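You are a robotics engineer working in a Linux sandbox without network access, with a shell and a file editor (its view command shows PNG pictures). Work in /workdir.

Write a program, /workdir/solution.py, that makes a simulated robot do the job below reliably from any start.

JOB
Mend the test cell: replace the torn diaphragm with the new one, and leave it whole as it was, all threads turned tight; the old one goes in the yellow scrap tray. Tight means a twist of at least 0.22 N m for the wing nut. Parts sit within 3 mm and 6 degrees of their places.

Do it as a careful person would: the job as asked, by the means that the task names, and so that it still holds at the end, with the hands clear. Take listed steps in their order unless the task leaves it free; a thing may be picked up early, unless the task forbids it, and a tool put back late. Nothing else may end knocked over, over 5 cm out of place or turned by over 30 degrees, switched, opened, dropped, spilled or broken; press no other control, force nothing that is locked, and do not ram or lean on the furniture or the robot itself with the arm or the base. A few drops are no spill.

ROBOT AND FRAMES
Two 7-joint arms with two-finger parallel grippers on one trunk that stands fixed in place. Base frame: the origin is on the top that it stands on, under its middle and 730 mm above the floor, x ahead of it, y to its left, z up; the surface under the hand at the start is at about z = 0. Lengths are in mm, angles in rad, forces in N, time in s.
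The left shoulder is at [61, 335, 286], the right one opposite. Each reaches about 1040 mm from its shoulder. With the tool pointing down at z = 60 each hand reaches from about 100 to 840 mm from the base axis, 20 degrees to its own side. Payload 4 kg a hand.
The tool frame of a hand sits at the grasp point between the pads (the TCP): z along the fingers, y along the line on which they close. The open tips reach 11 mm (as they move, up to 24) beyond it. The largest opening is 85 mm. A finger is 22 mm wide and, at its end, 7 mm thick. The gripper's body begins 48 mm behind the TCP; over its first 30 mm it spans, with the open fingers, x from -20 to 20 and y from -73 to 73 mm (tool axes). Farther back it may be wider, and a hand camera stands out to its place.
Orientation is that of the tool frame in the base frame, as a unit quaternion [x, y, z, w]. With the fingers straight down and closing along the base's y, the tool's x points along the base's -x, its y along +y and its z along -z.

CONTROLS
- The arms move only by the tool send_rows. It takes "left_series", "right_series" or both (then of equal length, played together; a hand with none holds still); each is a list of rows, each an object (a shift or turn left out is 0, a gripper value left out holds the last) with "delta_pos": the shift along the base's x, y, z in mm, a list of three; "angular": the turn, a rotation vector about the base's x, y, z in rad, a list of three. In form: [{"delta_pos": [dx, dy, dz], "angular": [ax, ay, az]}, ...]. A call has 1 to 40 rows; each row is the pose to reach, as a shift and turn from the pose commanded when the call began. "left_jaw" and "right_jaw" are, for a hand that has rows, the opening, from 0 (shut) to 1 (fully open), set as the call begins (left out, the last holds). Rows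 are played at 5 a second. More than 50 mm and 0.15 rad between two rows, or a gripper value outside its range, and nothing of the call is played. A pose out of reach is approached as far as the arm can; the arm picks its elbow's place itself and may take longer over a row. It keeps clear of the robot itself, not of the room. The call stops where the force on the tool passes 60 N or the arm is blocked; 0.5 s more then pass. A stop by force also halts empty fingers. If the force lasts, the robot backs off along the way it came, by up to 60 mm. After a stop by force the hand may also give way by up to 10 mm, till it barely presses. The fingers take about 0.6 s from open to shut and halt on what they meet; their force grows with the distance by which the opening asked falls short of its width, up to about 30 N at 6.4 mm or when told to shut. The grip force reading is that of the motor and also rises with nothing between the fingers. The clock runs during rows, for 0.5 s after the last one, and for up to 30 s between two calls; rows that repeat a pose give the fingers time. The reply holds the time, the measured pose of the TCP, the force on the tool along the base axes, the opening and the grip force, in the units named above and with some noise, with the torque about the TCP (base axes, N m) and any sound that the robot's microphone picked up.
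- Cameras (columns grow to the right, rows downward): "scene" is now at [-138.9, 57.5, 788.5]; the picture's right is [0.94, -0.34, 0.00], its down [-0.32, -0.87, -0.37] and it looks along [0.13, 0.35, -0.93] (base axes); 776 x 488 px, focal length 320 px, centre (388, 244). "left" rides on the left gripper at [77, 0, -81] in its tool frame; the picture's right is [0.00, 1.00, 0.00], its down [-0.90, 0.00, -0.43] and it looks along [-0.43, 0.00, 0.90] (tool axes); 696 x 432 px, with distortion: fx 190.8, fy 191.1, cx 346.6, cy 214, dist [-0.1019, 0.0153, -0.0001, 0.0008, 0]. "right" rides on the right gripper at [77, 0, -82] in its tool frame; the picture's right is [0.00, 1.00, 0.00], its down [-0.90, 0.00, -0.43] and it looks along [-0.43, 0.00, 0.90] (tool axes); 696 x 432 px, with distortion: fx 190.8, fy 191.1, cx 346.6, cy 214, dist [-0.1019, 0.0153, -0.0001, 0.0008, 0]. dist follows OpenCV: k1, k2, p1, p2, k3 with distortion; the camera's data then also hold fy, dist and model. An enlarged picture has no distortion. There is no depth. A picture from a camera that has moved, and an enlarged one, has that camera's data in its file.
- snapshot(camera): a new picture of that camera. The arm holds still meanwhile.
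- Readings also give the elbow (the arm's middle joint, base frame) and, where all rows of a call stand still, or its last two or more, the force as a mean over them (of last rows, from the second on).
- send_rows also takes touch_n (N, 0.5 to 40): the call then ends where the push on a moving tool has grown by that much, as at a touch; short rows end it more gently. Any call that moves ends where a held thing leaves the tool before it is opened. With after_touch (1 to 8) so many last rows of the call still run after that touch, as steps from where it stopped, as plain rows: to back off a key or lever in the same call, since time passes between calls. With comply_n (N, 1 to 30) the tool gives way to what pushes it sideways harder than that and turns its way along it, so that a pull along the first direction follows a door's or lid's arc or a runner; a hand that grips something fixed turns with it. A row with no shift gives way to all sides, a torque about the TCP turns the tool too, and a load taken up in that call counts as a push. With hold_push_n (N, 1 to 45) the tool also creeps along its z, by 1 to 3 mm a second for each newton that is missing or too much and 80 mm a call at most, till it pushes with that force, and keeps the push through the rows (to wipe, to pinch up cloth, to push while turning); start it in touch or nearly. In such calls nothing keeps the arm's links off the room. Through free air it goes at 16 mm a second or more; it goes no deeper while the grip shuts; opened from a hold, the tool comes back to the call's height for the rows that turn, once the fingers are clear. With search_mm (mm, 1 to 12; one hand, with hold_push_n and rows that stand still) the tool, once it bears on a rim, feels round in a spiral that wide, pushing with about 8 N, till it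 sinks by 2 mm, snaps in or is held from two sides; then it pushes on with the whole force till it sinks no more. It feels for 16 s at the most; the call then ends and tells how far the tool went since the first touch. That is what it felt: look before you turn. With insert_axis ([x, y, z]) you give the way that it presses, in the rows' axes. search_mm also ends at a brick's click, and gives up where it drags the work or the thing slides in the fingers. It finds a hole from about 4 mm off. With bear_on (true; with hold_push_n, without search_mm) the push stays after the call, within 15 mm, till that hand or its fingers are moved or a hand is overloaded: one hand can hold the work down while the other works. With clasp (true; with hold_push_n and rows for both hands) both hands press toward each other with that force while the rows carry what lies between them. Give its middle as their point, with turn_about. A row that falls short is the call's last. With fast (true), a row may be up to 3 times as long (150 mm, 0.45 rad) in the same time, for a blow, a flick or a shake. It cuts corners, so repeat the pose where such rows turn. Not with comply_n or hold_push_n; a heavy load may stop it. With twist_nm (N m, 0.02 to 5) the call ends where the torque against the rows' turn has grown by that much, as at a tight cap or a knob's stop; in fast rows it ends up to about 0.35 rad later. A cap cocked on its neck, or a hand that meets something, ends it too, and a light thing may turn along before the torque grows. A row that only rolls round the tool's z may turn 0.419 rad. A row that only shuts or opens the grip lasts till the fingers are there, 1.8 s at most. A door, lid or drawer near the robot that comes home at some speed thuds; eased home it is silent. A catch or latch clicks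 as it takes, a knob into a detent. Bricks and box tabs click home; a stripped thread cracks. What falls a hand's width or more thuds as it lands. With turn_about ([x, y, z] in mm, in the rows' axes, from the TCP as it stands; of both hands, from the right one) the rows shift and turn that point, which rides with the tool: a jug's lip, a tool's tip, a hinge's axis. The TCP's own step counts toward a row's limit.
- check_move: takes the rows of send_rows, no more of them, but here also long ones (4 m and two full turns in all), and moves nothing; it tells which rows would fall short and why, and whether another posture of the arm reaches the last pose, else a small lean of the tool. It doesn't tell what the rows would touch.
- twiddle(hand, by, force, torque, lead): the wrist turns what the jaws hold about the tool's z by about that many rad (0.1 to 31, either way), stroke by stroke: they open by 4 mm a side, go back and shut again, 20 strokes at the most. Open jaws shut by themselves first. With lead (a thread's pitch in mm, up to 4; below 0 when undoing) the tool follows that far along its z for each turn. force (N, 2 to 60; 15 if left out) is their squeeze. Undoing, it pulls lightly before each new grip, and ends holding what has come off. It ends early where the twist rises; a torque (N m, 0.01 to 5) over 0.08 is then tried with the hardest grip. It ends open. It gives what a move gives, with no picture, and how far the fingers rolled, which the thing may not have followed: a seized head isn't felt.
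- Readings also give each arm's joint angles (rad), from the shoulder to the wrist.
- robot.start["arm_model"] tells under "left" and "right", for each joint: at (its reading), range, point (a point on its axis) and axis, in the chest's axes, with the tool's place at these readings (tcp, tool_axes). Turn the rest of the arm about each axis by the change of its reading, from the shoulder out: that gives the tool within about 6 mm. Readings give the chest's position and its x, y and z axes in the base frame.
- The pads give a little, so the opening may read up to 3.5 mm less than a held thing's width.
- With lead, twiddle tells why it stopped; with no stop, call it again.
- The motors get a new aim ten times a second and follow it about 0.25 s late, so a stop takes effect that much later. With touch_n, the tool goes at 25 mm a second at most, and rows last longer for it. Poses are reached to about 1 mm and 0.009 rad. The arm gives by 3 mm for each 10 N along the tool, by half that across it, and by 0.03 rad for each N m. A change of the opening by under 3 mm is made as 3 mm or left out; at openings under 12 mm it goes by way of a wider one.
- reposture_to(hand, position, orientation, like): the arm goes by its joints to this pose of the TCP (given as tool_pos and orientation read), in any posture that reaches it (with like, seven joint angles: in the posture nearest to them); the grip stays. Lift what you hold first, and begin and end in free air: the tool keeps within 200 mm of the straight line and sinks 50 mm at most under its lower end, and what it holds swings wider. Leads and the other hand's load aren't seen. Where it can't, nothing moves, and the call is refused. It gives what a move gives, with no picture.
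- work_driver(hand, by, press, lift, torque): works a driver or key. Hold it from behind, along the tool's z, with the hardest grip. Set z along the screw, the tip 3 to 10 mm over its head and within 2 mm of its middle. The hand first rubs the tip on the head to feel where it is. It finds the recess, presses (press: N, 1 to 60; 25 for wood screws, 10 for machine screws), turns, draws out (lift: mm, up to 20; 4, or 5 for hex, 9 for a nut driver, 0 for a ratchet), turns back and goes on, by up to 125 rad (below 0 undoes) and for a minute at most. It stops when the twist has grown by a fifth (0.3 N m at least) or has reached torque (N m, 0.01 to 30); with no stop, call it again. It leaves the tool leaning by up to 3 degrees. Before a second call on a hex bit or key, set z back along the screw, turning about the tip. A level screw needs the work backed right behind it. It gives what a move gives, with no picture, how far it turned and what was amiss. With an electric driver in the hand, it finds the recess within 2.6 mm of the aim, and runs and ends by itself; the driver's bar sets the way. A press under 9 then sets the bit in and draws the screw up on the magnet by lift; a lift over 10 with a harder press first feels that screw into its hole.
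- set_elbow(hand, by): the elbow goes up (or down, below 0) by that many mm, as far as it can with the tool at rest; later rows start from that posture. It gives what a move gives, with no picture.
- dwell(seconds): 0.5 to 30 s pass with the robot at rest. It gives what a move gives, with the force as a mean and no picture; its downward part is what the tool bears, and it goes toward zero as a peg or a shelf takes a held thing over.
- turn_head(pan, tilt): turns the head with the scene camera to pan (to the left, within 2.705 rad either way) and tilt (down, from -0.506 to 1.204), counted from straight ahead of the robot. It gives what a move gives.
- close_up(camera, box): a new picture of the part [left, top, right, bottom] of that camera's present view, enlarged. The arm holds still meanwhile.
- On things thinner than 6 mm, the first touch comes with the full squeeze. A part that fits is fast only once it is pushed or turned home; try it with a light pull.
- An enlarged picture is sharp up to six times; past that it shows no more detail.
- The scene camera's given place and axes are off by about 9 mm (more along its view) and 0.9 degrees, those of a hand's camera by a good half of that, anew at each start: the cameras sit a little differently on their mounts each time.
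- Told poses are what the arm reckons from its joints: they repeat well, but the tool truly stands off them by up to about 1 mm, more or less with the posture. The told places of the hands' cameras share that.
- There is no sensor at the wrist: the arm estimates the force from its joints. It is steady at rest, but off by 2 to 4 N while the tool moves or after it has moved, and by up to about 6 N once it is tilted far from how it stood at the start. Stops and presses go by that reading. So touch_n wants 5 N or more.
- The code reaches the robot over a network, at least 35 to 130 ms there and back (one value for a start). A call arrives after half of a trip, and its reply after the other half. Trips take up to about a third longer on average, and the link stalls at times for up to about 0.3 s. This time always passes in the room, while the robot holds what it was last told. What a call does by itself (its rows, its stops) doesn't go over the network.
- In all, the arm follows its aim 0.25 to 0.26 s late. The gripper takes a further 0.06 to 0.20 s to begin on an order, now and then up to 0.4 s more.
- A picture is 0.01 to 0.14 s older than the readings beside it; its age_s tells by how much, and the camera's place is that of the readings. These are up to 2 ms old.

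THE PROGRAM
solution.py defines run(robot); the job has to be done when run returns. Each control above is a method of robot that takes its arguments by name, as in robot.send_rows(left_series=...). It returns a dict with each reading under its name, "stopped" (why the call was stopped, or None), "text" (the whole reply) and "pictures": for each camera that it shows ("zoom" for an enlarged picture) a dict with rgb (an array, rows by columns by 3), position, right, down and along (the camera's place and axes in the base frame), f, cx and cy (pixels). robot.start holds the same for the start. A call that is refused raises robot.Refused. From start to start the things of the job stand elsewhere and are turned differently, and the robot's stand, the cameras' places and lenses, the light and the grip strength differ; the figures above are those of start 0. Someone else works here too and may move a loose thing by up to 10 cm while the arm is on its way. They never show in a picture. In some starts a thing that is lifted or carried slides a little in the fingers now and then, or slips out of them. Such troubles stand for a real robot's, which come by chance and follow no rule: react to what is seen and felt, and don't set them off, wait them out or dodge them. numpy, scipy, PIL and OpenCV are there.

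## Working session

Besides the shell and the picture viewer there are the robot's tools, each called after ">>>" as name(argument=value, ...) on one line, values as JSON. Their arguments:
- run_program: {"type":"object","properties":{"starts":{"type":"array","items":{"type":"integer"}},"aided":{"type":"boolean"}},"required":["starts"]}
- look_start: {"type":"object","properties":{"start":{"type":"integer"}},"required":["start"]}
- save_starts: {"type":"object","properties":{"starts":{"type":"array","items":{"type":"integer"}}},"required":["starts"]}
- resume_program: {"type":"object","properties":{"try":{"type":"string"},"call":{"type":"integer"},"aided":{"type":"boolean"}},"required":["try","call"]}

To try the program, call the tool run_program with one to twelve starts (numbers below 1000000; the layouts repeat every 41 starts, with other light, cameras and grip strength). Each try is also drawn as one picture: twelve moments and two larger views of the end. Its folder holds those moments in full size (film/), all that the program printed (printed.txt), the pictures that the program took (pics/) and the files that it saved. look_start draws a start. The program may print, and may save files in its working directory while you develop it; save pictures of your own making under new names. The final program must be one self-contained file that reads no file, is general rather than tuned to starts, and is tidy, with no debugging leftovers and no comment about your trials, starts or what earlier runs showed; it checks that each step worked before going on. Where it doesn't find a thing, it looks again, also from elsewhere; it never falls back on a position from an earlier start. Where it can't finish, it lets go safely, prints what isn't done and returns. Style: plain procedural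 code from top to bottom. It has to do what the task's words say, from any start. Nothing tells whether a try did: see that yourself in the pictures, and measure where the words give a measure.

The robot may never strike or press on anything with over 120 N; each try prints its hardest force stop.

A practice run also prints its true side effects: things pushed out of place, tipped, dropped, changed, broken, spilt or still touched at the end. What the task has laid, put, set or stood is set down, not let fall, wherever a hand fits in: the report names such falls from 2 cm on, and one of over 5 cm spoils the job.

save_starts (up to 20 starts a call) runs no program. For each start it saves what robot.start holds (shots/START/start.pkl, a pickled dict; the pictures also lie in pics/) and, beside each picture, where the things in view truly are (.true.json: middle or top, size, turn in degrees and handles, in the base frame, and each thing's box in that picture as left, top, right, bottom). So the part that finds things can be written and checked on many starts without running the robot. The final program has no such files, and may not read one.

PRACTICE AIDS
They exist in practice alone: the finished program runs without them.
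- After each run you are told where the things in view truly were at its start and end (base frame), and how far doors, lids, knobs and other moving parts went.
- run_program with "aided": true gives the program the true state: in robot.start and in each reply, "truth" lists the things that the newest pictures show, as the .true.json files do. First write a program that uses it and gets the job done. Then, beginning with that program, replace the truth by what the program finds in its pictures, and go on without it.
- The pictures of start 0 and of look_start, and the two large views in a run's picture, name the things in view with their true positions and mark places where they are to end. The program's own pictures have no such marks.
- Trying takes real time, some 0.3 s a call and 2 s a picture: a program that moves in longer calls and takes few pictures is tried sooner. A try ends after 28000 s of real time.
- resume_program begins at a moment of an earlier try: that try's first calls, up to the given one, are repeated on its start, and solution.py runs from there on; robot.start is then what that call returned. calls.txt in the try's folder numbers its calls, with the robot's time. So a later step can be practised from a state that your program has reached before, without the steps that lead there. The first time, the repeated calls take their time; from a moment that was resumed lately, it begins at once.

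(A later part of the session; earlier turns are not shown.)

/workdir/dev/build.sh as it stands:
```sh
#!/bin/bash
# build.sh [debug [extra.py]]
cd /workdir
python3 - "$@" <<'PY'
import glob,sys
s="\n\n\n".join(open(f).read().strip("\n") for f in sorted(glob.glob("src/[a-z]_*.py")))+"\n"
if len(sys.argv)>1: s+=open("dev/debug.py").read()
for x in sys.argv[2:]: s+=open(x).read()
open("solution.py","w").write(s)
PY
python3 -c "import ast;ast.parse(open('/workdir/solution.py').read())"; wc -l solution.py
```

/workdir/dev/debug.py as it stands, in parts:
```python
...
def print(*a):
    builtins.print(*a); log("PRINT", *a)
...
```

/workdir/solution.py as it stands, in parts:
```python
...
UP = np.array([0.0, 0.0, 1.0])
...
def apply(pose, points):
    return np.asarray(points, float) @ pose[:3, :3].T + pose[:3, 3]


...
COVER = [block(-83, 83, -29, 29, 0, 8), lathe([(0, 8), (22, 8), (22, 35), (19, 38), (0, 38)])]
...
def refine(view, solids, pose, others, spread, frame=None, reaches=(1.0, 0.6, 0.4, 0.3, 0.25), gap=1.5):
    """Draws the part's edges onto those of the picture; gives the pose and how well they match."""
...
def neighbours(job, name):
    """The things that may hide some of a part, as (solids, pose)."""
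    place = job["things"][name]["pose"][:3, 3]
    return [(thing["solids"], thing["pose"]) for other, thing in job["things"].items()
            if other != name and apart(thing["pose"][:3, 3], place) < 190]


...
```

>>> resume_program(try="047_start275", call=483, aided=true)

```text
start 275: the program ran to its end; ended at 1529 s after 273 calls; force stops 0; side effects: none; picture: runs/054_start275/film.png
truly, at the start (base frame, mm): new diaphragm middle [31.0, 178.0, 10.0], turned 30.0 degrees; clamp ring middle [156.0, 156.0, 46.0], turned -135.0 degrees; cell cover middle [156.0, 156.0, 72.0], turned -135.0 degrees; wing nut middle [204.0, 204.0, 75.0], turned -135.0 degrees; wing nut middle [107.0, 107.0, 75.0], turned -135.0 degrees; yellow scrap tray top [322.0, 279.0, 4.0], turned -135.0 degrees; leaflet middle [367.0, 38.0, 133.0], turned -128.0 degrees; air hose middle [388.0, 586.0, 3.0]; hose plug middle [440.0, 669.0, 8.0], turned 122.0 degrees; hose plug middle [471.0, 638.0, 8.0], turned -19.0 degrees; hose plug middle [511.0, 598.0, 8.0], turned 103.0 degrees; air hose middle [459.0, 516.0, 3.0]; hose plug middle [542.0, 567.0, 8.0], turned -32.0 degrees; scrap tray middle [322.0, 279.0, 14.0], turned -135.0 degrees
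truly, at the end (base frame, mm): new diaphragm middle [155.0, 155.0, 45.0], turned 16.0 degrees; clamp ring middle [155.0, 156.0, 46.0], turned -134.0 degrees; piston middle [155.0, 155.0, 52.0], turned -130.0 degrees; spring middle [154.0, 154.0, 60.0], turned -126.0 degrees; spring cap middle [155.0, 155.0, 78.0], turned -84.0 degrees; cell cover middle [37.0, 194.0, 25.0], turned -123.0 degrees; wing nut middle [145.0, 46.0, 14.0], turned -45.0 degrees; wing nut middle [242.0, 318.0, 14.0], turned -15.0 degrees; torn diaphragm middle [323.0, 278.0, 14.0], turned -151.0 degrees; yellow scrap tray top [322.0, 279.0, 4.0], turned -135.0 degrees; leaflet middle [367.0, 38.0, 133.0], turned -128.0 degrees; scrap tray middle [322.0, 279.0, 14.0], turned -135.0 degrees; hose plug middle [440.0, 669.0, 8.0], turned 122.0 degrees
The cover has slipped out of the fingers.
RECOVERED cover 0 0 8 in 152 s
The cover has slipped out of the fingers.
TROUBLE the cover could not be set in place
```

>>> resume_program(try="048_start275", call=843, aided=true)

```text
start 275: the program ran to its end; ended at 1198 s after 279 calls; force stops 0; side effects: none; picture: runs/055_start275/film.png
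truly, at the start (base frame, mm): new diaphragm middle [31.0, 178.0, 10.0], turned 30.0 degrees; clamp ring middle [156.0, 156.0, 46.0], turned -135.0 degrees; cell cover middle [156.0, 156.0, 72.0], turned -135.0 degrees; wing nut middle [204.0, 204.0, 75.0], turned -135.0 degrees; wing nut middle [107.0, 107.0, 75.0], turned -135.0 degrees; yellow scrap tray top [322.0, 279.0, 4.0], turned -135.0 degrees; leaflet middle [367.0, 38.0, 133.0], turned -128.0 degrees; air hose middle [388.0, 586.0, 3.0]; hose plug middle [440.0, 669.0, 8.0], turned 122.0 degrees; hose plug middle [471.0, 638.0, 8.0], turned -19.0 degrees; hose plug middle [511.0, 598.0, 8.0], turned 103.0 degrees; air hose middle [459.0, 516.0, 3.0]; hose plug middle [542.0, 567.0, 8.0], turned -32.0 degrees; scrap tray middle [322.0, 279.0, 14.0], turned -135.0 degrees
truly, at the end (base frame, mm): cell cover middle [155.0, 155.0, 72.0], turned -135.0 degrees; wing nut middle [119.0, 19.0, 8.0], turned -15.0 degrees; wing nut middle [242.0, 318.0, 14.0], turned -15.0 degrees; torn diaphragm middle [323.0, 278.0, 14.0], turned -151.0 degrees; yellow scrap tray top [322.0, 279.0, 4.0], turned -135.0 degrees; leaflet middle [369.0, 36.0, 133.0], turned -127.0 degrees; scrap tray middle [322.0, 279.0, 14.0], turned -135.0 degrees; hose plug middle [440.0, 669.0, 8.0], turned 122.0 degrees
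The cover has slipped out of the fingers.
RECOVERED cover 0 20 5 in 82 s
The cover has slipped out of the fingers.
RECOVERED cover 10 -35 20 in 298 s
```

```bash
cd /workdir; grep -v -E "CHK|send[0-9]|measure_" runs/054_start275/log.txt | cut -c1-230 | sed -n 1,220p
```

```text
 ######## DROP cover 0 0 8 0
 > carry ['cover', 'seat'] #483
  > pick ['cover', 'seat'] #483
   < plan_taking ['cover'] #485 (array([-62.5 , 161.05,  39.  ,   1.31,   0.  ]), array([156.07, 153.9 ,  92.  ,   0.78,  -0.  ]))  checks 2 cpu 0.1
      #487 TRUTH wing nut [242.0, 318.0, 14.0] yaw -15.0 tilt 0
      #487 TRUTH hose plug [440.0, 669.0, 8.0] yaw 122.0 tilt 90
   < locate ['cover'] #487 0.621 q [0.62, 0.62, 0.36] at [-63.12 160.95  -0.  ] err [ 0.88 -1.05 -0.  ] yaw 75.2 true -105.0 tilt 0/0.0 checks 0 cpu 0.9
   < note_grip ['cover'] #492 False in hand [-0.5  0.  40. ] n245 checks 0 cpu 0.1
  < pick ['cover', 'seat'] #493 True  checks 2 cpu 1.1
  > bring ['cover', 'seat'] #493
   PRINT The cover has slipped out of the fingers.
  < bring ['cover', 'seat'] #497 False  checks 1 cpu 0.0
  > carry ['cover', 'parking'] #497
   > pick ['cover', 'parking'] #497
      #501 TRUTH cell cover [154.0, 153.0, 88.0] yaw -127.0 tilt 0
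    < strays ['cover'] #501 True [] checks 0 cpu 0.2
    < locate ['cover'] #502 0.375 q [0.2, 0.18, 0.19, 0.37, 0.25, 0.38] at [155.51 154.58  89.1 ] err [ 1.82  2.47 20.08] yaw 44.9 true -127.0 tilt 0/2.8 checks 0 cpu 39.4
    < plan_taking ['cover'] #504 (array([155.85, 155.56, 128.08,   0.79,   0.  ]), array([-63.78, 160.3 ,  38.98,   1.31,   0.04]))  checks 2 cpu 0.1
    < locate ['cover'] #506 0.0 q [0.2, 0.18, 0.19, 0.22] at [155.51 154.58  89.1 ] err [ 1.82  2.47 20.08] yaw 44.9 true -127.0 tilt 0/2.8 checks 0 cpu 0.9
      #509 TRUTH stud cap [-219.0, -66.0, 12.0] yaw -125.0 tilt 0
      #509 TRUTH blanking plug [-266.0, -113.0, 12.0] yaw -138.0 tilt 0
    < strays ['cover'] #509 True [] checks 0 cpu 0.3
    < locate ['cover'] #510 0.737 q [0.43, 0.43, 0.31, 0.74, 0.52, 0.52] at [155.78 151.96  68.84] err [ 1.73 -0.98 -0.16] yaw 52.9 true -127.0 tilt 0/0.2 checks 0 cpu 35.4
    < plan_taking ['cover'] #512 (array([155.72, 152.03, 107.84,   0.79,   0.  ]), array([-63.21, 161.  ,  39.  ,   1.17,   0.  ]))  checks 2 cpu 0.1
    < locate ['cover'] #514 0.416 q [0.41, 0.27, 0.42, 0.42] at [155.32 151.65  68.84] err [ 1.27 -1.29 -0.16] yaw 53.5 true -127.0 tilt 0/0.2 checks 0 cpu 1.7
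    < note_grip ['cover'] #519 False in hand [-0.2  -0.   38.77] n250 checks 0 cpu 0.1
   < pick ['cover', 'parking'] #520 True  checks 6 cpu 82.4
   > bring ['cover', 'parking'] #520
    > lower_onto [] #523
       #524 TRUTH square bung [-125.0, -254.0, 9.0] yaw -141.0 tilt 0
    < lower_onto [] #528 True off goal [ 0.26 -0.17  0.14] checks 0 cpu 1.1
   < bring ['cover', 'parking'] #528 [-63.13 160.97   0.  ]  checks 1 cpu 2.7
   > release ['cover'] #528
    < locate ['cover'] #531 0.612 q [0.61, 0.61, 0.37] at [-62.57 160.44   0.  ] err [ 1.43 -1.56  0.  ] yaw 75.1 true -105.0 tilt 0/0.0 checks 0 cpu 0.6
   < release ['cover'] #531 True  checks 0 cpu 0.7
  < carry ['cover', 'parking'] #531 False  checks 7 cpu 85.8
  > carry ['spring cap', 'seat'] #531
   > pick ['spring cap', 'seat'] #531
    < plan_taking ['spring cap'] #533 (array([156.71, 153.27,  99.5 ,   0.79,   0.  ]), array([156.07, 153.9 ,  99.5 ,   0.79,   0.  ]))  checks 2 cpu 0.0
    < locate ['spring cap'] #536 0.736 q [0.74, 0.31, 0.29, 0.78] at [155.02 151.91  70.  ] err [ 0.02 -2.09  0.  ] yaw 45.6 true -137.0 tilt 0/0.0 checks 0 cpu 0.4
    < note_grip ['spring cap'] #541 False in hand [ 0.22  0.   29.5 ] n127 checks 0 cpu 0.1
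   < pick ['spring cap', 'seat'] #542 True  checks 2 cpu 0.5
   > bring ['spring cap', 'seat'] #542
    > lower_onto [] #544
    < lower_onto [] #549 True off goal [ 0.7   0.15 -0.1 ] checks 0 cpu 0.1
   < bring ['spring cap', 'seat'] #549 [156.07 153.9   70.  ]  checks 1 cpu 0.1
   > release ['spring cap'] #549
    < locate ['spring cap'] #552 0.733 q [0.73, 0.35, 0.36, 0.76] at [157.14 153.49  70.  ] err [ 0.14 -1.51  0.  ] yaw 45.6 true -137.0 tilt 0/0.0 checks 0 cpu 0.4
   < release ['spring cap'] #552 True  checks 0 cpu 0.4
  < carry ['spring cap', 'seat'] #552 False  checks 3 cpu 1.1
  > pick ['cover', 'seat'] #552
   < plan_taking ['cover'] #554 (array([-62.57, 160.44,  39.  ,   1.31,   0.  ]), array([156.07, 153.9 ,  92.  ,   0.78,   0.  ]))  checks 2 cpu 0.1
   < locate ['cover'] #557 0.616 q [0.62, 0.62, 0.37] at [-62.89 160.34   0.  ] err [ 1.11 -1.66  0.  ] yaw 75.1 true -105.0 tilt 0/0.0 checks 0 cpu 0.8
   < note_grip ['cover'] #562 False in hand [ 0.03 -0.   39.4 ] n250 checks 0 cpu 0.1
  < pick ['cover', 'seat'] #563 True  checks 2 cpu 1.0
  > bring ['cover', 'seat'] #563
   > lower_onto [] #565
   < lower_onto [] #570 True off goal [-0.23 -0.04  0.  ] checks 0 cpu 1.0
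  < bring ['cover', 'seat'] #570 [156.07 153.9   53.  ]  checks 1 cpu 1.0
  > release ['cover'] #570
      #573 TRUTH cell cover [156.0, 156.0, 72.0] yaw -135.0 tilt 0
   < locate ['cover'] #573 0.465 q [0.46, 0.32, 0.3, 0.49] at [156.52 154.3   53.  ] err [ 0.52 -1.7   0.  ] yaw 45.3 true -135.0 tilt 0/0.0 checks 0 cpu 1.5
  < release ['cover'] #573 True  checks 0 cpu 1.5
 < carry ['cover', 'seat'] #573 False  checks 16 cpu 91.5
 PRINT RECOVERED cover 0 0 8 in 152 s
 ######## DROP cover 8 5 0 0
 > carry ['cover', 'seat'] #573
  > pick ['cover', 'seat'] #573
   < plan_taking ['cover'] #575 (array([156.52, 154.3 ,  92.  ,   0.79,   0.  ]), array([156.07, 153.9 ,  92.  ,   0.78,   0.  ]))  checks 2 cpu 0.0
   < locate ['cover'] #577 0.489 q [0.49, 0.48, 0.31, 0.48] at [156.77 154.4   53.  ] err [ 0.77 -1.6  -0.  ] yaw 45.3 true -135.0 tilt 0/0.0 checks 0 cpu 1.3
   < note_grip ['cover'] #582 False in hand [-0.77 -0.   38.4 ] n244 checks 0 cpu 0.1
  < pick ['cover', 'seat'] #583 True  checks 2 cpu 1.5
  > bring ['cover', 'seat'] #583
   PRINT The cover has slipped out of the fingers.
  < bring ['cover', 'seat'] #587 False  checks 1 cpu 0.0
  > carry ['cover', 'parking'] #587
   > pick ['cover', 'parking'] #587
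      #591 TRUTH cell cover [37.0, 194.0, 25.0] yaw -123.0 tilt 105
    < strays ['cover'] #591 True [array([ 29., 189.])] checks 0 cpu 0.2
    < locate ['cover'] #592 0.463 q [0.37, 0.28, 0.27, 0.4, 0.46, 0.38] at [161.98 155.55  64.83] err [124.18 -37.85  58.8 ] yaw 45.1 true -123.0 tilt 105/3.0 checks 0 cpu 36.4
    < locate ['cover'] #593 0.0 q [0.16, 0.16, 0.16, 0.11, 0.12, 0.13] at [ 28.73 189.15   0.  ] err [-8.27 -4.85 -6.  ] yaw 57.1 true -123.0 tilt 105/0.0 checks 0 cpu 43.2
    < plan_taking ['cover'] #595 (array([161.09, 156.21, 103.8 ,   0.79,   0.  ]), array([-64.16, 161.38,  40.49,   1.31,  -0.01]))  checks 2 cpu 0.1
    < locate ['cover'] #597 0.309 q [0.29, 0.31, 0.3, 0.32] at [164.92 163.08  67.59] err [127.27 -29.48  61.52] yaw 44.6 true -123.0 tilt 105/4.8 checks 0 cpu 0.9
    < plan_taking ['cover'] #599 (array([164.2 , 164.67, 106.52,   0.79,   0.  ]), array([-64.85, 160.87,  41.24,   1.32,   0.03]))  checks 2 cpu 0.1
    < locate ['cover'] #601 0.335 q [0.33, 0.33, 0.32, 0.33] at [169.53 169.25  68.8 ] err [131.57 -23.73  62.75] yaw 45.0 true -123.0 tilt 105/4.2 checks 0 cpu 0.9
    < plan_taking ['cover'] #603 (array([168.47, 170.38, 107.75,   0.79,   0.  ]), array([-64.64, 161.33,  41.09,   1.31,   0.  ]))  checks 2 cpu 0.1
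    < locate ['cover'] #605 0.393 q [0.39, 0.33, 0.33, 0.4] at [168.56 168.87  68.88] err [130.46 -23.88  62.81] yaw 45.0 true -123.0 tilt 105/5.0 checks 0 cpu 1.0
   < pick ['cover', 'parking'] #611 False  checks 7 cpu 92.3
   > pick ['cover', 'parking'] #611
    < strays ['cover'] #615 True [array([ 35., 197.])] checks 0 cpu 0.2
    < locate ['cover'] #616 0.414 q [0.4, 0.41, 0.15, 0.37, 0.36, 0.39] at [163.31 156.21  59.12] err [126.31 -37.79  53.12] yaw 45.0 true -123.0 tilt 105/0.0 checks 0 cpu 33.1
    < locate ['cover'] #617 0.0 q [0.17, 0.17, 0.18, 0.12, 0.24, 0.13] at [ 35.22 197.49   0.  ] err [-1.78  3.49 -6.  ] yaw 56.0 true -123.0 tilt 105/0.0 checks 0 cpu 36.8
    < plan_taking ['cover'] #619 (array([163.31, 156.21,  98.12,   0.79,   0.  ]), array([-63.13, 160.97,  39.  ,   1.31,  -0.  ]))  checks 2 cpu 0.1
    < locate ['cover'] #621 0.0 q [0.2, 0.2, 0.22, 0.25] at [163.31 156.21  59.12] err [126.31 -37.79  53.12] yaw 45.0 true -123.0 tilt 105/0.0 checks 0 cpu 1.8
    < strays ['cover'] #625 True [array([ 29., 187.])] checks 0 cpu 0.2
    < locate ['cover'] #626 0.443 q [0.44, 0.42, 0.44, 0.5, 0.46, 0.45] at [144.36 152.16  59.13] err [107.36 -41.84  53.13] yaw 44.9 true -123.0 tilt 105/0.0 checks 0 cpu 35.4
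    < locate ['cover'] #627 0.0 q [0.15, 0.15, 0.11, 0.09, 0.13, 0.18] at [ 28.98 187.1    0.  ] err [-8.02 -6.9  -6.  ] yaw 57.5 true -123.0 tilt 105/0.0 checks 0 cpu 36.1
    < plan_taking ['cover'] #629 (array([144.36, 152.16,  98.13,   0.79,   0.  ]), array([-63.13, 160.97,  39.  ,   1.31,   0.  ]))  checks 2 cpu 0.1
    < locate ['cover'] #631 0.0 q [0.15, 0.24, 0.25, 0.26] at [144.36 152.16  59.13] err [107.36 -41.84  53.13] yaw 44.9 true -123.0 tilt 105/0.0 checks 0 cpu 1.7
    < strays ['cover'] #635 True [array([ 26., 179.])] checks 0 cpu 0.2
    < locate ['cover'] #636 0.525 q [0.3, 0.27, 0.27, 0.52, 0.32, 0.46] at [156.17 173.88  79.42] err [117.21 -17.54  73.14] yaw 44.7 true -123.0 tilt 105/9.8 checks 0 cpu 46.4
    < locate ['cover'] #637 0.0 q [0.08, 0.09, 0.09, 0.1, 0.06, 0.11] at [ 26.22 178.7    0.  ] err [-10.78 -15.3   -6.  ] yaw 58.6 true -123.0 tilt 105/0.0 checks 0 cpu 44.3
    < plan_taking ['cover'] #639 (array([152.23, 174.96, 119.19,   0.79,   0.14]), array([-67.31, 159.01,  44.69,   1.31,   0.16]))  checks 2 cpu 0.1
    < locate ['cover'] #641 0.0 q [0.24, 0.21, 0.23, 0.27] at [156.17 173.88  79.42] err [117.21 -17.54  73.14] yaw 44.7 true -123.0 tilt 105/9.8 checks 0 cpu 0.9
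    < strays ['cover'] #644 True [array([ 32., 198.])] checks 0 cpu 0.2
    < locate ['cover'] #645 0.472 q [0.3, 0.34, 0.21, 0.46, 0.47, 0.36] at [161.5  143.17  68.07] err [128.46 -49.32  61.59] yaw 46.9 true -123.0 tilt 105/12.9 checks 0 cpu 42.5
    < locate ['cover'] #646 0.275 q [0.16, 0.11, 0.11, 0.19, 0.28, 0.25] at [  0.59 209.95  30.  ] err [-44.04  18.95  22.14] yaw 50.3 true -123.0 tilt 105/25.6 checks 0 cpu 32.0
    < plan_taking ['cover'] #649 (array([164.11, 143.07, 107.62,   0.79,   0.14]), array([-40.6 , 171.8 ,  41.95,   0.23,   0.35]))  checks 3 cpu 0.1
    < locate ['cover'] #651 0.278 q [0.23, 0.28, 0.13, 0.31] at [155.28 152.87  67.14] err [123.14 -40.3   60.49] yaw 47.8 true -123.0 tilt 105/15.1 checks 0 cpu 0.8
    < plan_taking ['cover'] #654 (array([158.89, 152.02, 106.5 ,   0.79,   0.14]), array([-40.56, 170.63,  43.78,   0.21,   0.36]))  checks 3 cpu 0.1
    < locate ['cover'] #656 0.323 q [0.27, 0.32, 0.28, 0.39] at [157.84 161.16  66.82] err [126.17 -31.91  60.03] yaw 47.6 true -123.0 tilt 105/16.5 checks 0 cpu 1.0
    < plan_taking ['cover'] #659 (array([161.96, 160.41, 106.02,   0.79,   0.14]), array([-40.87, 170.24,  43.99,   0.22,   0.38]))  checks 3 cpu 0.1
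    < locate ['cover'] #661 0.4 q [0.4, 0.4, 0.36, 0.4] at [159.09 163.77  67.05] err [127.42 -29.45  60.27] yaw 47.4 true -123.0 tilt 105/16.5 checks 0 cpu 1.1
   < pick ['cover', 'parking'] #667 False  checks 19 cpu 329.3
   > pick ['cover', 'parking'] #667
    < strays ['cover'] #671 True [array([ 34., 194.])] checks 0 cpu 0.2
    < locate ['cover'] #672 0.464 q [0.33, 0.36, 0.36, 0.4, 0.39, 0.46] at [160.52 160.95  89.5 ] err [122.68 -32.05  83.46] yaw 45.0 true -123.0 tilt 105/3.9 checks 0 cpu 31.8
    < locate ['cover'] #673 0.0 q [0.19, 0.17, 0.16, 0.12, 0.13, 0.21] at [ 33.77 194.44   0.  ] err [-3.23  0.44 -6.  ] yaw 56.6 true -123.0 tilt 105/0.0 checks 0 cpu 43.0
    < plan_taking ['cover'] #675 (array([159.6 , 162.06, 128.45,   0.79,   0.  ]), array([-64.54, 161.23,  40.93,   1.31,   0.01]))  checks 2 cpu 0.1
    < locate ['cover'] #677 0.328 q [0.22, 0.21, 0.33, 0.32] at [166.83 168.    85.41] err [128.57 -24.41  79.3 ] yaw 45.2 true -123.0 tilt 105/6.1 checks 0 cpu 0.9
    < plan_taking ['cover'] #679 (array([165.44, 169.76, 124.29,   0.79,   0.  ]), array([-65.34, 161.33,  41.98,   1.31,   0.01]))  checks 2 cpu 0.0
    < locate ['cover'] #681 0.342 q [0.34, 0.32, 0.34, 0.34] at [166.92 168.5   83.83] err [128.64 -23.71  77.7 ] yaw 45.2 true -123.0 tilt 105/6.6 checks 0 cpu 0.9
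   < pick ['cover', 'parking'] #687 False  checks 5 cpu 82.9
   > pick ['cover', 'parking'] #687
    < strays ['cover'] #690 True [array([ 32., 194.])] checks 0 cpu 0.3
    < locate ['cover'] #691 0.356 q [0.36, 0.27, 0.32, 0.41, 0.39, 0.41] at [159.47 161.89  70.3 ] err [122.47 -32.11  64.3 ] yaw 45.0 true -123.0 tilt 105/0.0 checks 0 cpu 31.9
    < locate ['cover'] #692 0.262 q [0.16, 0.16, 0.16, 0.13, 0.26, 0.13] at [ 78.29 171.89  21.29] err [ 44.83 -21.24  14.93] yaw 46.0 true -123.0 tilt 105/11.1 checks 0 cpu 34.4
    < plan_taking ['cover'] #694 (array([159.47, 161.89, 109.3 ,   0.79,   0.  ]), array([-63.13, 160.97,  39.  ,   1.31,  -0.  ]))  checks 2 cpu 0.1
    < locate ['cover'] #696 0.379 q [0.36, 0.38, 0.21, 0.4] at [165.22 165.66  70.3 ] err [128.22 -28.34  64.3 ] yaw 45.0 true -123.0 tilt 105/0.0 checks 0 cpu 2.0
    < plan_taking ['cover'] #698 (array([165.22, 165.66, 109.3 ,   0.79,   0.  ]), array([-63.13, 160.97,  39.  ,   1.31,   0.  ]))  checks 2 cpu 0.0
    < locate ['cover'] #700 0.364 q [0.36, 0.26, 0.24, 0.37] at [169.71 169.41  70.3 ] err [132.71 -24.59  64.3 ] yaw 45.0 true -123.0 tilt 105/0.0 checks 0 cpu 1.3
    < plan_taking ['cover'] #702 (array([169.71, 169.41, 109.3 ,   0.79,   0.  ]), array([-63.13, 160.97,  39.  ,   1.31,   0.  ]))  checks 2 cpu 0.0
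    < locate ['cover'] #704 0.355 q [0.27, 0.35, 0.33, 0.35] at [171.16 170.63  70.3 ] err [134.16 -23.37  64.3 ] yaw 45.0 true -123.0 tilt 105/0.0 checks 0 cpu 1.8
   < pick ['cover', 'parking'] #710 False  checks 7 cpu 75.8
   > pick ['cover', 'parking'] #710
    < strays ['cover'] #714 True [array([ 31., 190.])] checks 0 cpu 0.2
    < locate ['cover'] #715 0.462 q [0.24, 0.33, 0.24, 0.46, 0.39, 0.31] at [160.31 163.17  66.31] err [123.43 -31.91  60.28] yaw 44.8 true -123.0 tilt 105/3.3 checks 0 cpu 33.1
    < locate ['cover'] #716 0.0 q [0.16, 0.16, 0.14, 0.13, 0.12, 0.12] at [ 30.65 190.46   0.  ] err [-6.35 -3.54 -6.  ] yaw 55.4 true -123.0 tilt 105/0.0 checks 0 cpu 33.2
    < plan_taking ['cover'] #718 (array([160.44, 161.97, 105.27,   0.79,   0.  ]), array([-62.06, 161.35,  40.28,   1.31,  -0.04]))  checks 2 cpu 0.1
    < locate ['cover'] #720 0.393 q [0.36, 0.39, 0.34, 0.39] at [165.53 165.97  68.96] err [129.07 -28.68  62.94] yaw 45.0 true -123.0 tilt 105/2.6 checks 0 cpu 0.8
    < plan_taking ['cover'] #722 (array([166.12, 165.25, 107.94,   0.79,   0.  ]), array([-62.21, 160.8 ,  40.27,   1.31,  -0.  ]))  checks 2 cpu 0.0
    < locate ['cover'] #724 0.395 q [0.4, 0.39, 0.34, 0.39] at [168.9  169.13  69.81] err [132.56 -25.62  63.78] yaw 45.1 true -123.0 tilt 105/3.0 checks 0 cpu 0.7
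    < plan_taking ['cover'] #726 (array([169.63, 168.3 , 108.78,   0.79,   0.  ]), array([-62.05, 160.74,  40.5 ,   1.31,  -0.  ]))  checks 2 cpu 0.0
    < locate ['cover'] #728 0.39 q [0.38, 0.39, 0.34, 0.39] at [168.63 167.72  69.91] err [132.08 -26.88  63.9 ] yaw 45.0 true -123.0 tilt 105/2.3 checks 0 cpu 0.9
   < pick ['cover', 'parking'] #734 False  checks 7 cpu 76.9
   > pick ['cover', 'parking'] #734
    < strays ['cover'] #738 True [array([ 34., 197.])] checks 0 cpu 0.2
    < locate ['cover'] #739 0.407 q [0.41, 0.38, 0.25, 0.45, 0.39, 0.42] at [164.55 158.25  64.54] err [127.55 -35.75  58.54] yaw 45.1 true -123.0 tilt 105/0.0 checks 0 cpu 32.1
    < locate ['cover'] #740 0.0 q [0.17, 0.16, 0.16, 0.15, 0.13, 0.22] at [ 33.85 196.78   0.  ] err [-3.15  2.78 -6.  ] yaw 56.0 true -123.0 tilt 105/0.0 checks 0 cpu 34.3
    < plan_taking ['cover'] #742 (array([164.55, 158.25, 103.54,   0.79,   0.  ]), array([-63.13, 160.97,  39.  ,   1.31,   0.  ]))  checks 2 cpu 0.1
    < locate ['cover'] #744 0.254 q [0.25, 0.24, 0.22, 0.32] at [166.77 165.59  64.54] err [129.77 -28.41  58.54] yaw 46.0 true -123.0 tilt 105/0.0 checks 0 cpu 1.3
    < plan_taking ['cover'] #746 (array([166.77, 165.59, 103.54,   0.79,   0.  ]), array([-63.13, 160.97,  39.  ,   1.29,   0.  ]))  checks 2 cpu 0.0
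    < locate ['cover'] #748 0.256 q [0.26, 0.24, 0.21, 0.37] at [168.38 167.41  64.54] err [131.38 -26.59  58.54] yaw 44.1 true -123.0 tilt 105/0.0 checks 0 cpu 1.3
   < pick ['cover', 'parking'] #754 False  checks 5 cpu 71.7
 PRINT TROUBLE the cover could not be set in place
 > clear_away [] #754
 < clear_away [] #756 False  checks 0 cpu 0.0
```

```bash
cd /workdir; grep -E "####|TRUTH|PRINT|< locate|> carry|< strays" runs/055_start275/log.txt | cut -c1-230
```

```text
 ######## DROP cover 0 20 5 0
 > carry ['cover', 'seat'] #843
      #933 TRUTH square bung [-220.0, -161.0, 9.0] yaw -125.0 tilt 0
      #933 TRUTH hose plug [440.0, 669.0, 8.0] yaw 122.0 tilt 90
   < locate ['cover'] #933 0.652 q [0.65, 0.65, 0.37] at [-119.74  109.39   -0.  ] err [ 1.26 -1.61 -0.  ] yaw 74.7 true -105.0 tilt 0/0.0 checks 0 cpu 0.5
    PRINT The cover has slipped out of the fingers.
     #947 TRUTH cell cover [-79.0, 177.0, 19.0] yaw -100.0 tilt 0
     #947 TRUTH wing nut [145.0, 46.0, 14.0] yaw -45.0 tilt 0
     #947 TRUTH stud cap [-172.0, -113.0, 12.0] yaw -133.0 tilt 0
     #947 TRUTH blanking plug [-126.0, -160.0, 12.0] yaw -146.0 tilt 0
   < strays ['cover'] #947 True [array([-79., 169.])] checks 0 cpu 0.2
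   < locate ['cover'] #948 0.626 q [0.63, 0.45, 0.63, 0.41, 0.63, 0.55] at [-78.13 176.17   0.  ] err [ 0.87 -0.83  0.  ] yaw 80.5 true -100.0 tilt 0/0.0 checks 0 cpu 15.7
   < locate ['cover'] #949 0.643 q [0.64, 0.64, 0.43, 0.52, 0.42, 0.52] at [-78.1  176.19   0.  ] err [ 0.9  -0.81  0.  ] yaw 80.5 true -100.0 tilt 0/0.0 checks 0 cpu 16.9
   < locate ['cover'] #953 0.613 q [0.61, 0.61, 0.38] at [-78.11 175.71  -0.  ] err [ 0.89 -1.29 -0.  ] yaw 80.5 true -100.0 tilt 0/0.0 checks 0 cpu 0.6
      #969 TRUTH cell cover [156.0, 156.0, 72.0] yaw -135.0 tilt 0
   < locate ['cover'] #969 0.495 q [0.5, 0.49, 0.31, 0.49] at [156.73 154.38  53.  ] err [ 0.73 -1.62  0.  ] yaw 45.2 true -135.0 tilt 0/0.0 checks 0 cpu 1.7
 PRINT RECOVERED cover 0 20 5 in 82 s
 ######## DROP cover 10 -35 20 0
 > carry ['cover', 'seat'] #969
   < locate ['cover'] #973 0.488 q [0.49, 0.32, 0.3, 0.49] at [156.88 154.31  53.  ] err [ 0.88 -1.69 -0.  ] yaw 45.2 true -135.0 tilt 0/0.0 checks 0 cpu 1.6
   PRINT The cover has slipped out of the fingers.
  > carry ['cover', 'parking'] #983
      #987 TRUTH cell cover [232.0, 57.0, 25.0] yaw -127.0 tilt 14
      #987 TRUTH wing nut [119.0, 19.0, 8.0] yaw -15.0 tilt 108
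    < strays ['cover'] #987 True [] checks 0 cpu 0.2
    < locate ['cover'] #988 0.541 q [0.54, 0.54, 0.23, 0.48, 0.48, 0.44] at [160.76 148.38  38.9 ] err [-71.24  91.38  32.9 ] yaw 45.0 true -127.0 tilt 14/0.0 checks 0 cpu 28.8
    < locate ['cover'] #992 0.0 q [0.23, 0.21, 0.23, 0.24] at [160.76 148.38  38.9 ] err [-71.24  91.38  32.9 ] yaw 45.0 true -127.0 tilt 14/0.0 checks 0 cpu 1.2
    < strays ['cover'] #996 True [] checks 0 cpu 0.2
    < locate ['cover'] #997 0.439 q [0.25, 0.23, 0.22, 0.43, 0.44, 0.35] at [154.66 155.54  71.92] err [-80.74  93.71  64.98] yaw 42.6 true -127.0 tilt 14/18.1 checks 0 cpu 27.5
    < locate ['cover'] #1001 0.277 q [0.28, 0.26, 0.25, 0.28] at [158.83 161.51  71.82] err [-76.41  99.77  64.93] yaw 42.0 true -127.0 tilt 14/17.6 checks 0 cpu 0.9
    < locate ['cover'] #1005 0.27 q [0.24, 0.27, 0.26, 0.28] at [159.72 163.37  71.63] err [-75.34 101.78  64.81] yaw 42.3 true -127.0 tilt 14/16.9 checks 0 cpu 0.6
    < strays ['cover'] #1015 True [] checks 0 cpu 0.2
    < locate ['cover'] #1016 0.474 q [0.35, 0.33, 0.28, 0.42, 0.47, 0.42] at [160.74 160.97  89.68] err [-71.84 104.5   83.66] yaw 45.0 true -127.0 tilt 14/2.4 checks 0 cpu 25.8
    < locate ['cover'] #1020 0.275 q [0.27, 0.26, 0.25, 0.28] at [165.13 165.07  90.29] err [-67.55 108.46  84.28] yaw 44.9 true -127.0 tilt 14/2.4 checks 0 cpu 0.6
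    < locate ['cover'] #1024 0.278 q [0.25, 0.28, 0.23, 0.28] at [166.85 165.9   91.43] err [-65.88 109.27  85.41] yaw 44.9 true -127.0 tilt 14/2.5 checks 0 cpu 0.6
    < strays ['cover'] #1033 True [array([237.,  87.])] checks 0 cpu 0.1
    < locate ['cover'] #1034 0.461 q [0.21, 0.25, 0.28, 0.46, 0.41, 0.4] at [162.51 161.46  88.78] err [-70.05 105.    82.77] yaw 44.9 true -127.0 tilt 14/2.3 checks 0 cpu 27.7
    < locate ['cover'] #1035 0.41 q [0.25, 0.29, 0.25, 0.41, 0.39, 0.39] at [229.98  58.42  16.64] err [ 0.31  2.81 10.45] yaw 49.9 true -127.0 tilt 14/8.2 checks 0 cpu 28.5
    < locate ['cover'] #1039 0.0 q [0.24, 0.21, 0.19, 0.23] at [162.51 161.46  88.78] err [-70.05 105.    82.77] yaw 44.9 true -127.0 tilt 14/2.3 checks 0 cpu 0.6
    < locate ['cover'] #1043 0.299 q [0.29, 0.28, 0.3] at [228.19  57.15  16.32] err [-1.33  0.62 10.15] yaw 50.1 true -127.0 tilt 14/7.6 checks 0 cpu 0.5
        #1052 TRUTH cell cover [-36.0, 173.0, 111.0] yaw -162.0 tilt 9
        #1059 TRUTH cell cover [-35.0, 171.0, 19.0] yaw -163.0 tilt 0
     < locate ['cover'] #1059 0.617 q [0.62, 0.49, 0.35] at [-33.82 170.26   0.  ] err [ 1.18 -0.74  0.  ] yaw 17.3 true -163.0 tilt 0/0.0 checks 0 cpu 0.8
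    < locate ['cover'] #1063 0.504 q [0.5, 0.46, 0.33] at [-33.4  170.28  -0.  ] err [ 1.6  -0.72 -0.  ] yaw 17.3 true -163.0 tilt 0/0.0 checks 0 cpu 1.0
       #1079 TRUTH cell cover [-64.0, 162.0, 19.0] yaw -105.0 tilt 0
    < locate ['cover'] #1079 0.52 q [0.52, 0.46, 0.24] at [-63.35 161.21   0.  ] err [ 0.65 -0.79  0.  ] yaw 75.4 true -105.0 tilt 0/0.0 checks 0 cpu 1.0
  > carry ['spring cap', 'seat'] #1079
    < locate ['spring cap'] #1084 0.715 q [0.71, 0.3, 0.3, 0.73] at [154.35 154.85  70.  ] err [ 0.35 -1.15  0.  ] yaw 45.6 true -160.0 tilt 0/0.0 checks 0 cpu 0.3
    < locate ['spring cap'] #1100 0.718 q [0.72, 0.33, 0.3, 0.74] at [156.23 154.14  70.  ] err [ 0.23 -1.86  0.  ] yaw 45.6 true -160.0 tilt 0/0.0 checks 0 cpu 0.4
   < locate ['cover'] #1104 0.61 q [0.61, 0.61, 0.38] at [-63.28 161.18  -0.  ] err [ 0.72 -0.82 -0.  ] yaw 75.3 true -105.0 tilt 0/0.0 checks 0 cpu 0.9
   < locate ['cover'] #1120 0.491 q [0.49, 0.3, 0.3, 0.5] at [155.73 153.44  53.  ] err [ 0.73 -1.56  0.  ] yaw 45.2 true -135.0 tilt 0/0.0 checks 0 cpu 1.8
 PRINT RECOVERED cover 10 -35 20 in 298 s
```

```bash
cd /workdir; dev/build.sh; cat > dev/boss.py <<'E'
import glob,pickle,sys,cv2,numpy as np
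exec(open('/workdir/solution.py').read())
np.set_printoptions(precision=1,suppress=True)
for d in sys.argv[1:]:
  for f in sorted(glob.glob(f'/workdir/runs/{d}/v*_locate.pkl')):
    p=pickle.load(open(f,'rb'))
    if p['args'][0]!='cover': continue
    v=p['view']; v['rgb']=cv2.imdecode(v['rgb'],1); job=p['state']; pose=job['things']['cover']['pose']
    T=[t for t in p['truth'] or [] if t['name']=='cell cover']
    err=np.linalg.norm(apply(pose,19*UP)-T[0]['centre']) if T else -1
    o=neighbours(job,'cover'); z=np.zeros(6)
    q=refine(v,COVER,pose,o,z,reaches=(0.3,))[1]
    qb=refine(v,COVER[1:],pose,o+[(COVER[:1],pose)],z,reaches=(0.3,))[1]
    print(d,f[-15:-11],'far' if len(p['args'])>1 else 'near','err %.0f q %.2f boss %.2f'%(err,q,qb),'TRUE' if err<13 else '')
E
python3 dev/boss.py 054_start275 055_start275 | column -c 200; python3 dev/boss.py $(ls runs | grep ^047) | awk '{print $9, $7, $1, $2,$3,$5}' | sort | head -12
```

```text
1789 solution.py
0.01 0.03 047_start27 0487 far 71
0.18 0.35 047_start230 0225 near 1
0.21 0.37 047_start230 0504 near 0
0.22 0.43 047_start37 0215 near 0
0.23 0.42 047_start46 0225 near 1
0.28 0.31 047_start149 0225 near 0
0.28 0.44 047_start230 0241 near 1
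0.29 0.45 047_start269 0474 near 1
0.30 0.51 047_start0 0256 near 0
0.32 0.42 047_start0 0240 near 1
0.32 0.49 047_start37 0460 near 0
0.33 0.55 047_start83 0500 near 0bash: column: command not found
Exception ignored on flushing sys.stdout:
BrokenPipeError: [Errno 32] Broken pipe
```

```bash
cd /workdir; cat src/e_scene.py | sed -n '/^def blobs/,/^def [a-z_]*(/p'; ls runs/054_start275/pics | sed -n 1,60p | tr '\n' ' '; python3 - <<'E'
import pickle,cv2,numpy as np
ims=[]
for n in (592,593,617,627,637,646,673,716):
    p=pickle.load(open(f'/workdir/runs/054_start275/v{n:04d}_locate.pkl','rb')); im=cv2.imdecode(p['view']['rgb'],1)[...,::-1]
    im=cv2.resize(im,(400,400),interpolation=cv2.INTER_AREA).copy(); cv2.putText(im,str(n),(4,20),0,0.7,(0,255,255),2); ims.append(im)
cv2.imwrite('/workdir/pics/m.png',np.vstack([np.hstack(ims[i:i+4]) for i in (0,4)]))
E
```

```text
def blobs(view, places, shown, solids):
    """Poses for a part at the blots of about its size among the shown places, the likeliest first."""
    bench, eye = bench_like(view, places, shown, shown), view["pose"][:3, 3]
    if bench is None:
        return []
    blots = cv2.morphologyEx((shown & ~bench).astype(np.uint8), cv2.MORPH_CLOSE, disc(4))
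    cv2.fillPoly(blots, cv2.findContours(blots, cv2.RETR_EXTERNAL, cv2.CHAIN_APPROX_SIMPLE)[0], 1)
    blots = cv2.morphologyEx(blots, cv2.MORPH_OPEN, disc(6))
    found = []
    for contour in cv2.findContours(blots, cv2.RETR_EXTERNAL, cv2.CHAIN_APPROX_SIMPLE)[0]:
        corners = cv2.boxPoints(cv2.minAreaRect(contour))[:, ::-1] * MAP_STEP + places[0, 0, :2]
        pose = standing((*corners.mean(0), 0), bearing(max(np.diff(corners, axis=0), key=np.linalg.norm)))
        shade = footprint(places, solids, pose, eye) > 0
        if shade.any():
            misfit = abs(math.log(cv2.contourArea(contour) / (cv2.dilate(shade * np.uint8(1), disc(4)).sum()) + 1e-6))
            found.append((misfit, shifted(pose, pose[:3, 3] - places[shade].mean(0))))
    return [pose for misfit, pose in sorted(found, key=lambda pair: pair[0]) if misfit < 1.2]


def patches(view, places, height, test, sizes):
530_zoom.json 530_zoom.png 534_zoom.json 534_zoom.png 539_zoom.json 539_zoom.png 548_right.json 548_right.png 549_zoom.json 549_zoom.png 554_zoom.json 554_zoom.png 557_right.json 557_right.png 558_zoom.json 558_zoom.png 562_zoom.json 562_zoom.png 568_zoom.json 568_zoom.png 573_zoom.json 573_zoom.png 580_zoom.json 580_zoom.png 585_zoom.json 585_zoom.png 590_zoom.json 590_zoom.png 594_zoom.json 594_zoom.png 601_zoom.json 601_zoom.png 606_zoom.json 606_zoom.png 612_zoom.json 612_zoom.png 616_zoom.json 616_zoom.png 623_zoom.json 623_zoom.png 627_zoom.json 627_zoom.png 632_zoom.json 632_zoom.png 641_right.json 641_right.png 642_zoom.json 642_zoom.png 643_zoom.json 643_zoom.png 648_zoom.json 648_zoom.png 652_zoom.json 652_zoom.png 656_zoom.json 656_zoom.png 667_right.json 667_right.png 668_zoom.json 668_zoom.png 
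```

View /workdir/pics/m.png

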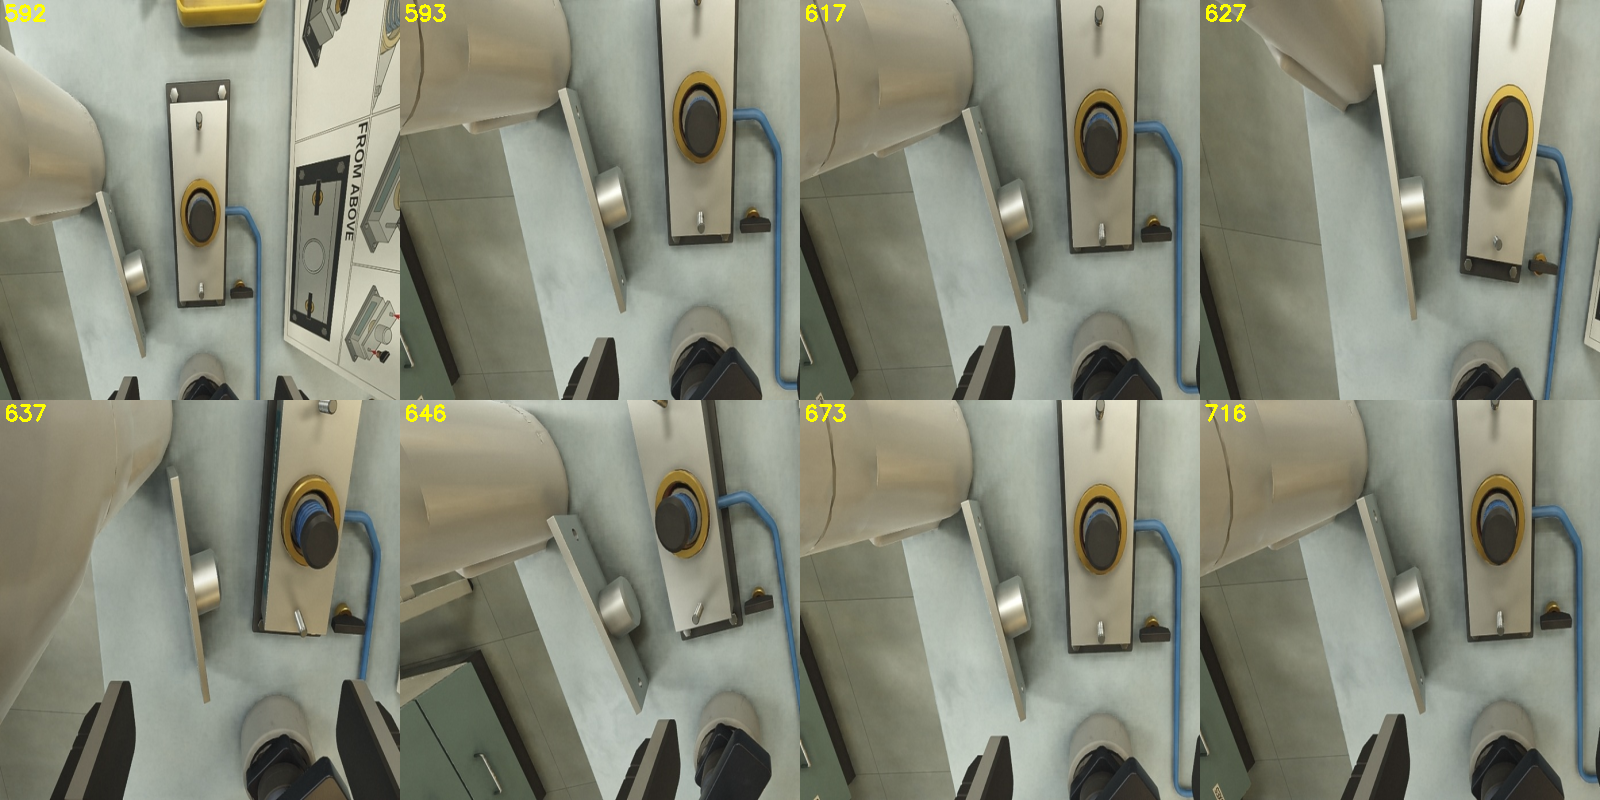

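```bash
cd /workdir; python3 dev/boss.py 054_start275 055_start275 | awk '{print $3,$5,$7,$9,$10}' | sort -k5,5 -k1,1 -k4,4n | paste - - - - 
```

```text
far 53 0.27 0.00 	far 52 0.27 0.03 	far 20 0.04 0.06 	far 20 0.37 0.24 
far 145 0.40 0.25 	far 142 0.36 0.30 	far 127 0.44 0.32 	far 140 0.45 0.37 
far 142 0.40 0.37 	far 143 0.46 0.37 	far 151 0.46 0.37 	far 152 0.46 0.38 
far 139 0.52 0.39 	far 141 0.46 0.40 	far 151 0.46 0.40 	far 152 0.47 0.40 
far 120 0.54 0.45 	near 127 0.09 0.02 	near 139 0.04 0.03 	near 151 0.17 0.08 
near 141 0.27 0.09 	near 142 0.27 0.09 	near 143 0.26 0.10 	near 20 0.13 0.10 
near 142 0.20 0.14 	near 149 0.38 0.14 	near 152 0.34 0.14 	near 154 0.27 0.14 
near 153 0.27 0.15 	near 120 0.09 0.16 	near 144 0.30 0.16 	near 146 0.38 0.17 
near 148 0.32 0.17 	near 153 0.32 0.18 	near 146 0.39 0.19 	near 147 0.39 0.19 
near 151 0.34 0.21 	near 150 0.36 0.23 	near 145 0.25 0.24 	near 146 0.25 0.25 
near 149 0.39 0.26 	near 143 0.38 0.34 	near 144 0.40 0.38 	far 7 0.05 0.02 TRUE
far 7 0.05 0.03 TRUE	far 7 0.07 0.04 TRUE	far 9 0.04 0.04 TRUE	far 11 0.08 0.06 TRUE
far 12 0.04 0.08 TRUE	far 11 0.41 0.28 TRUE	far 1 0.61 0.51 TRUE	far 1 0.62 0.53 TRUE
far 2 0.73 0.70 TRUE	near 10 0.28 0.17 TRUE	near 2 0.38 0.34 TRUE	near 2 0.47 0.35 TRUE
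near 2 0.47 0.36 TRUE	near 2 0.47 0.36 TRUE	near 2 0.46 0.37 TRUE	near 2 0.44 0.38 TRUE
near 2 0.48 0.48 TRUE	near 2 0.62 0.50 TRUE	near 1 0.50 0.52 TRUE	near 2 0.57 0.53 TRUE
near 1 0.59 0.54 TRUE	near 2 0.57 0.54 TRUE	near 2 0.60 0.55 TRUE	near 1 0.58 0.57 TRUE
near 1 0.59 0.57 TRUE			
```

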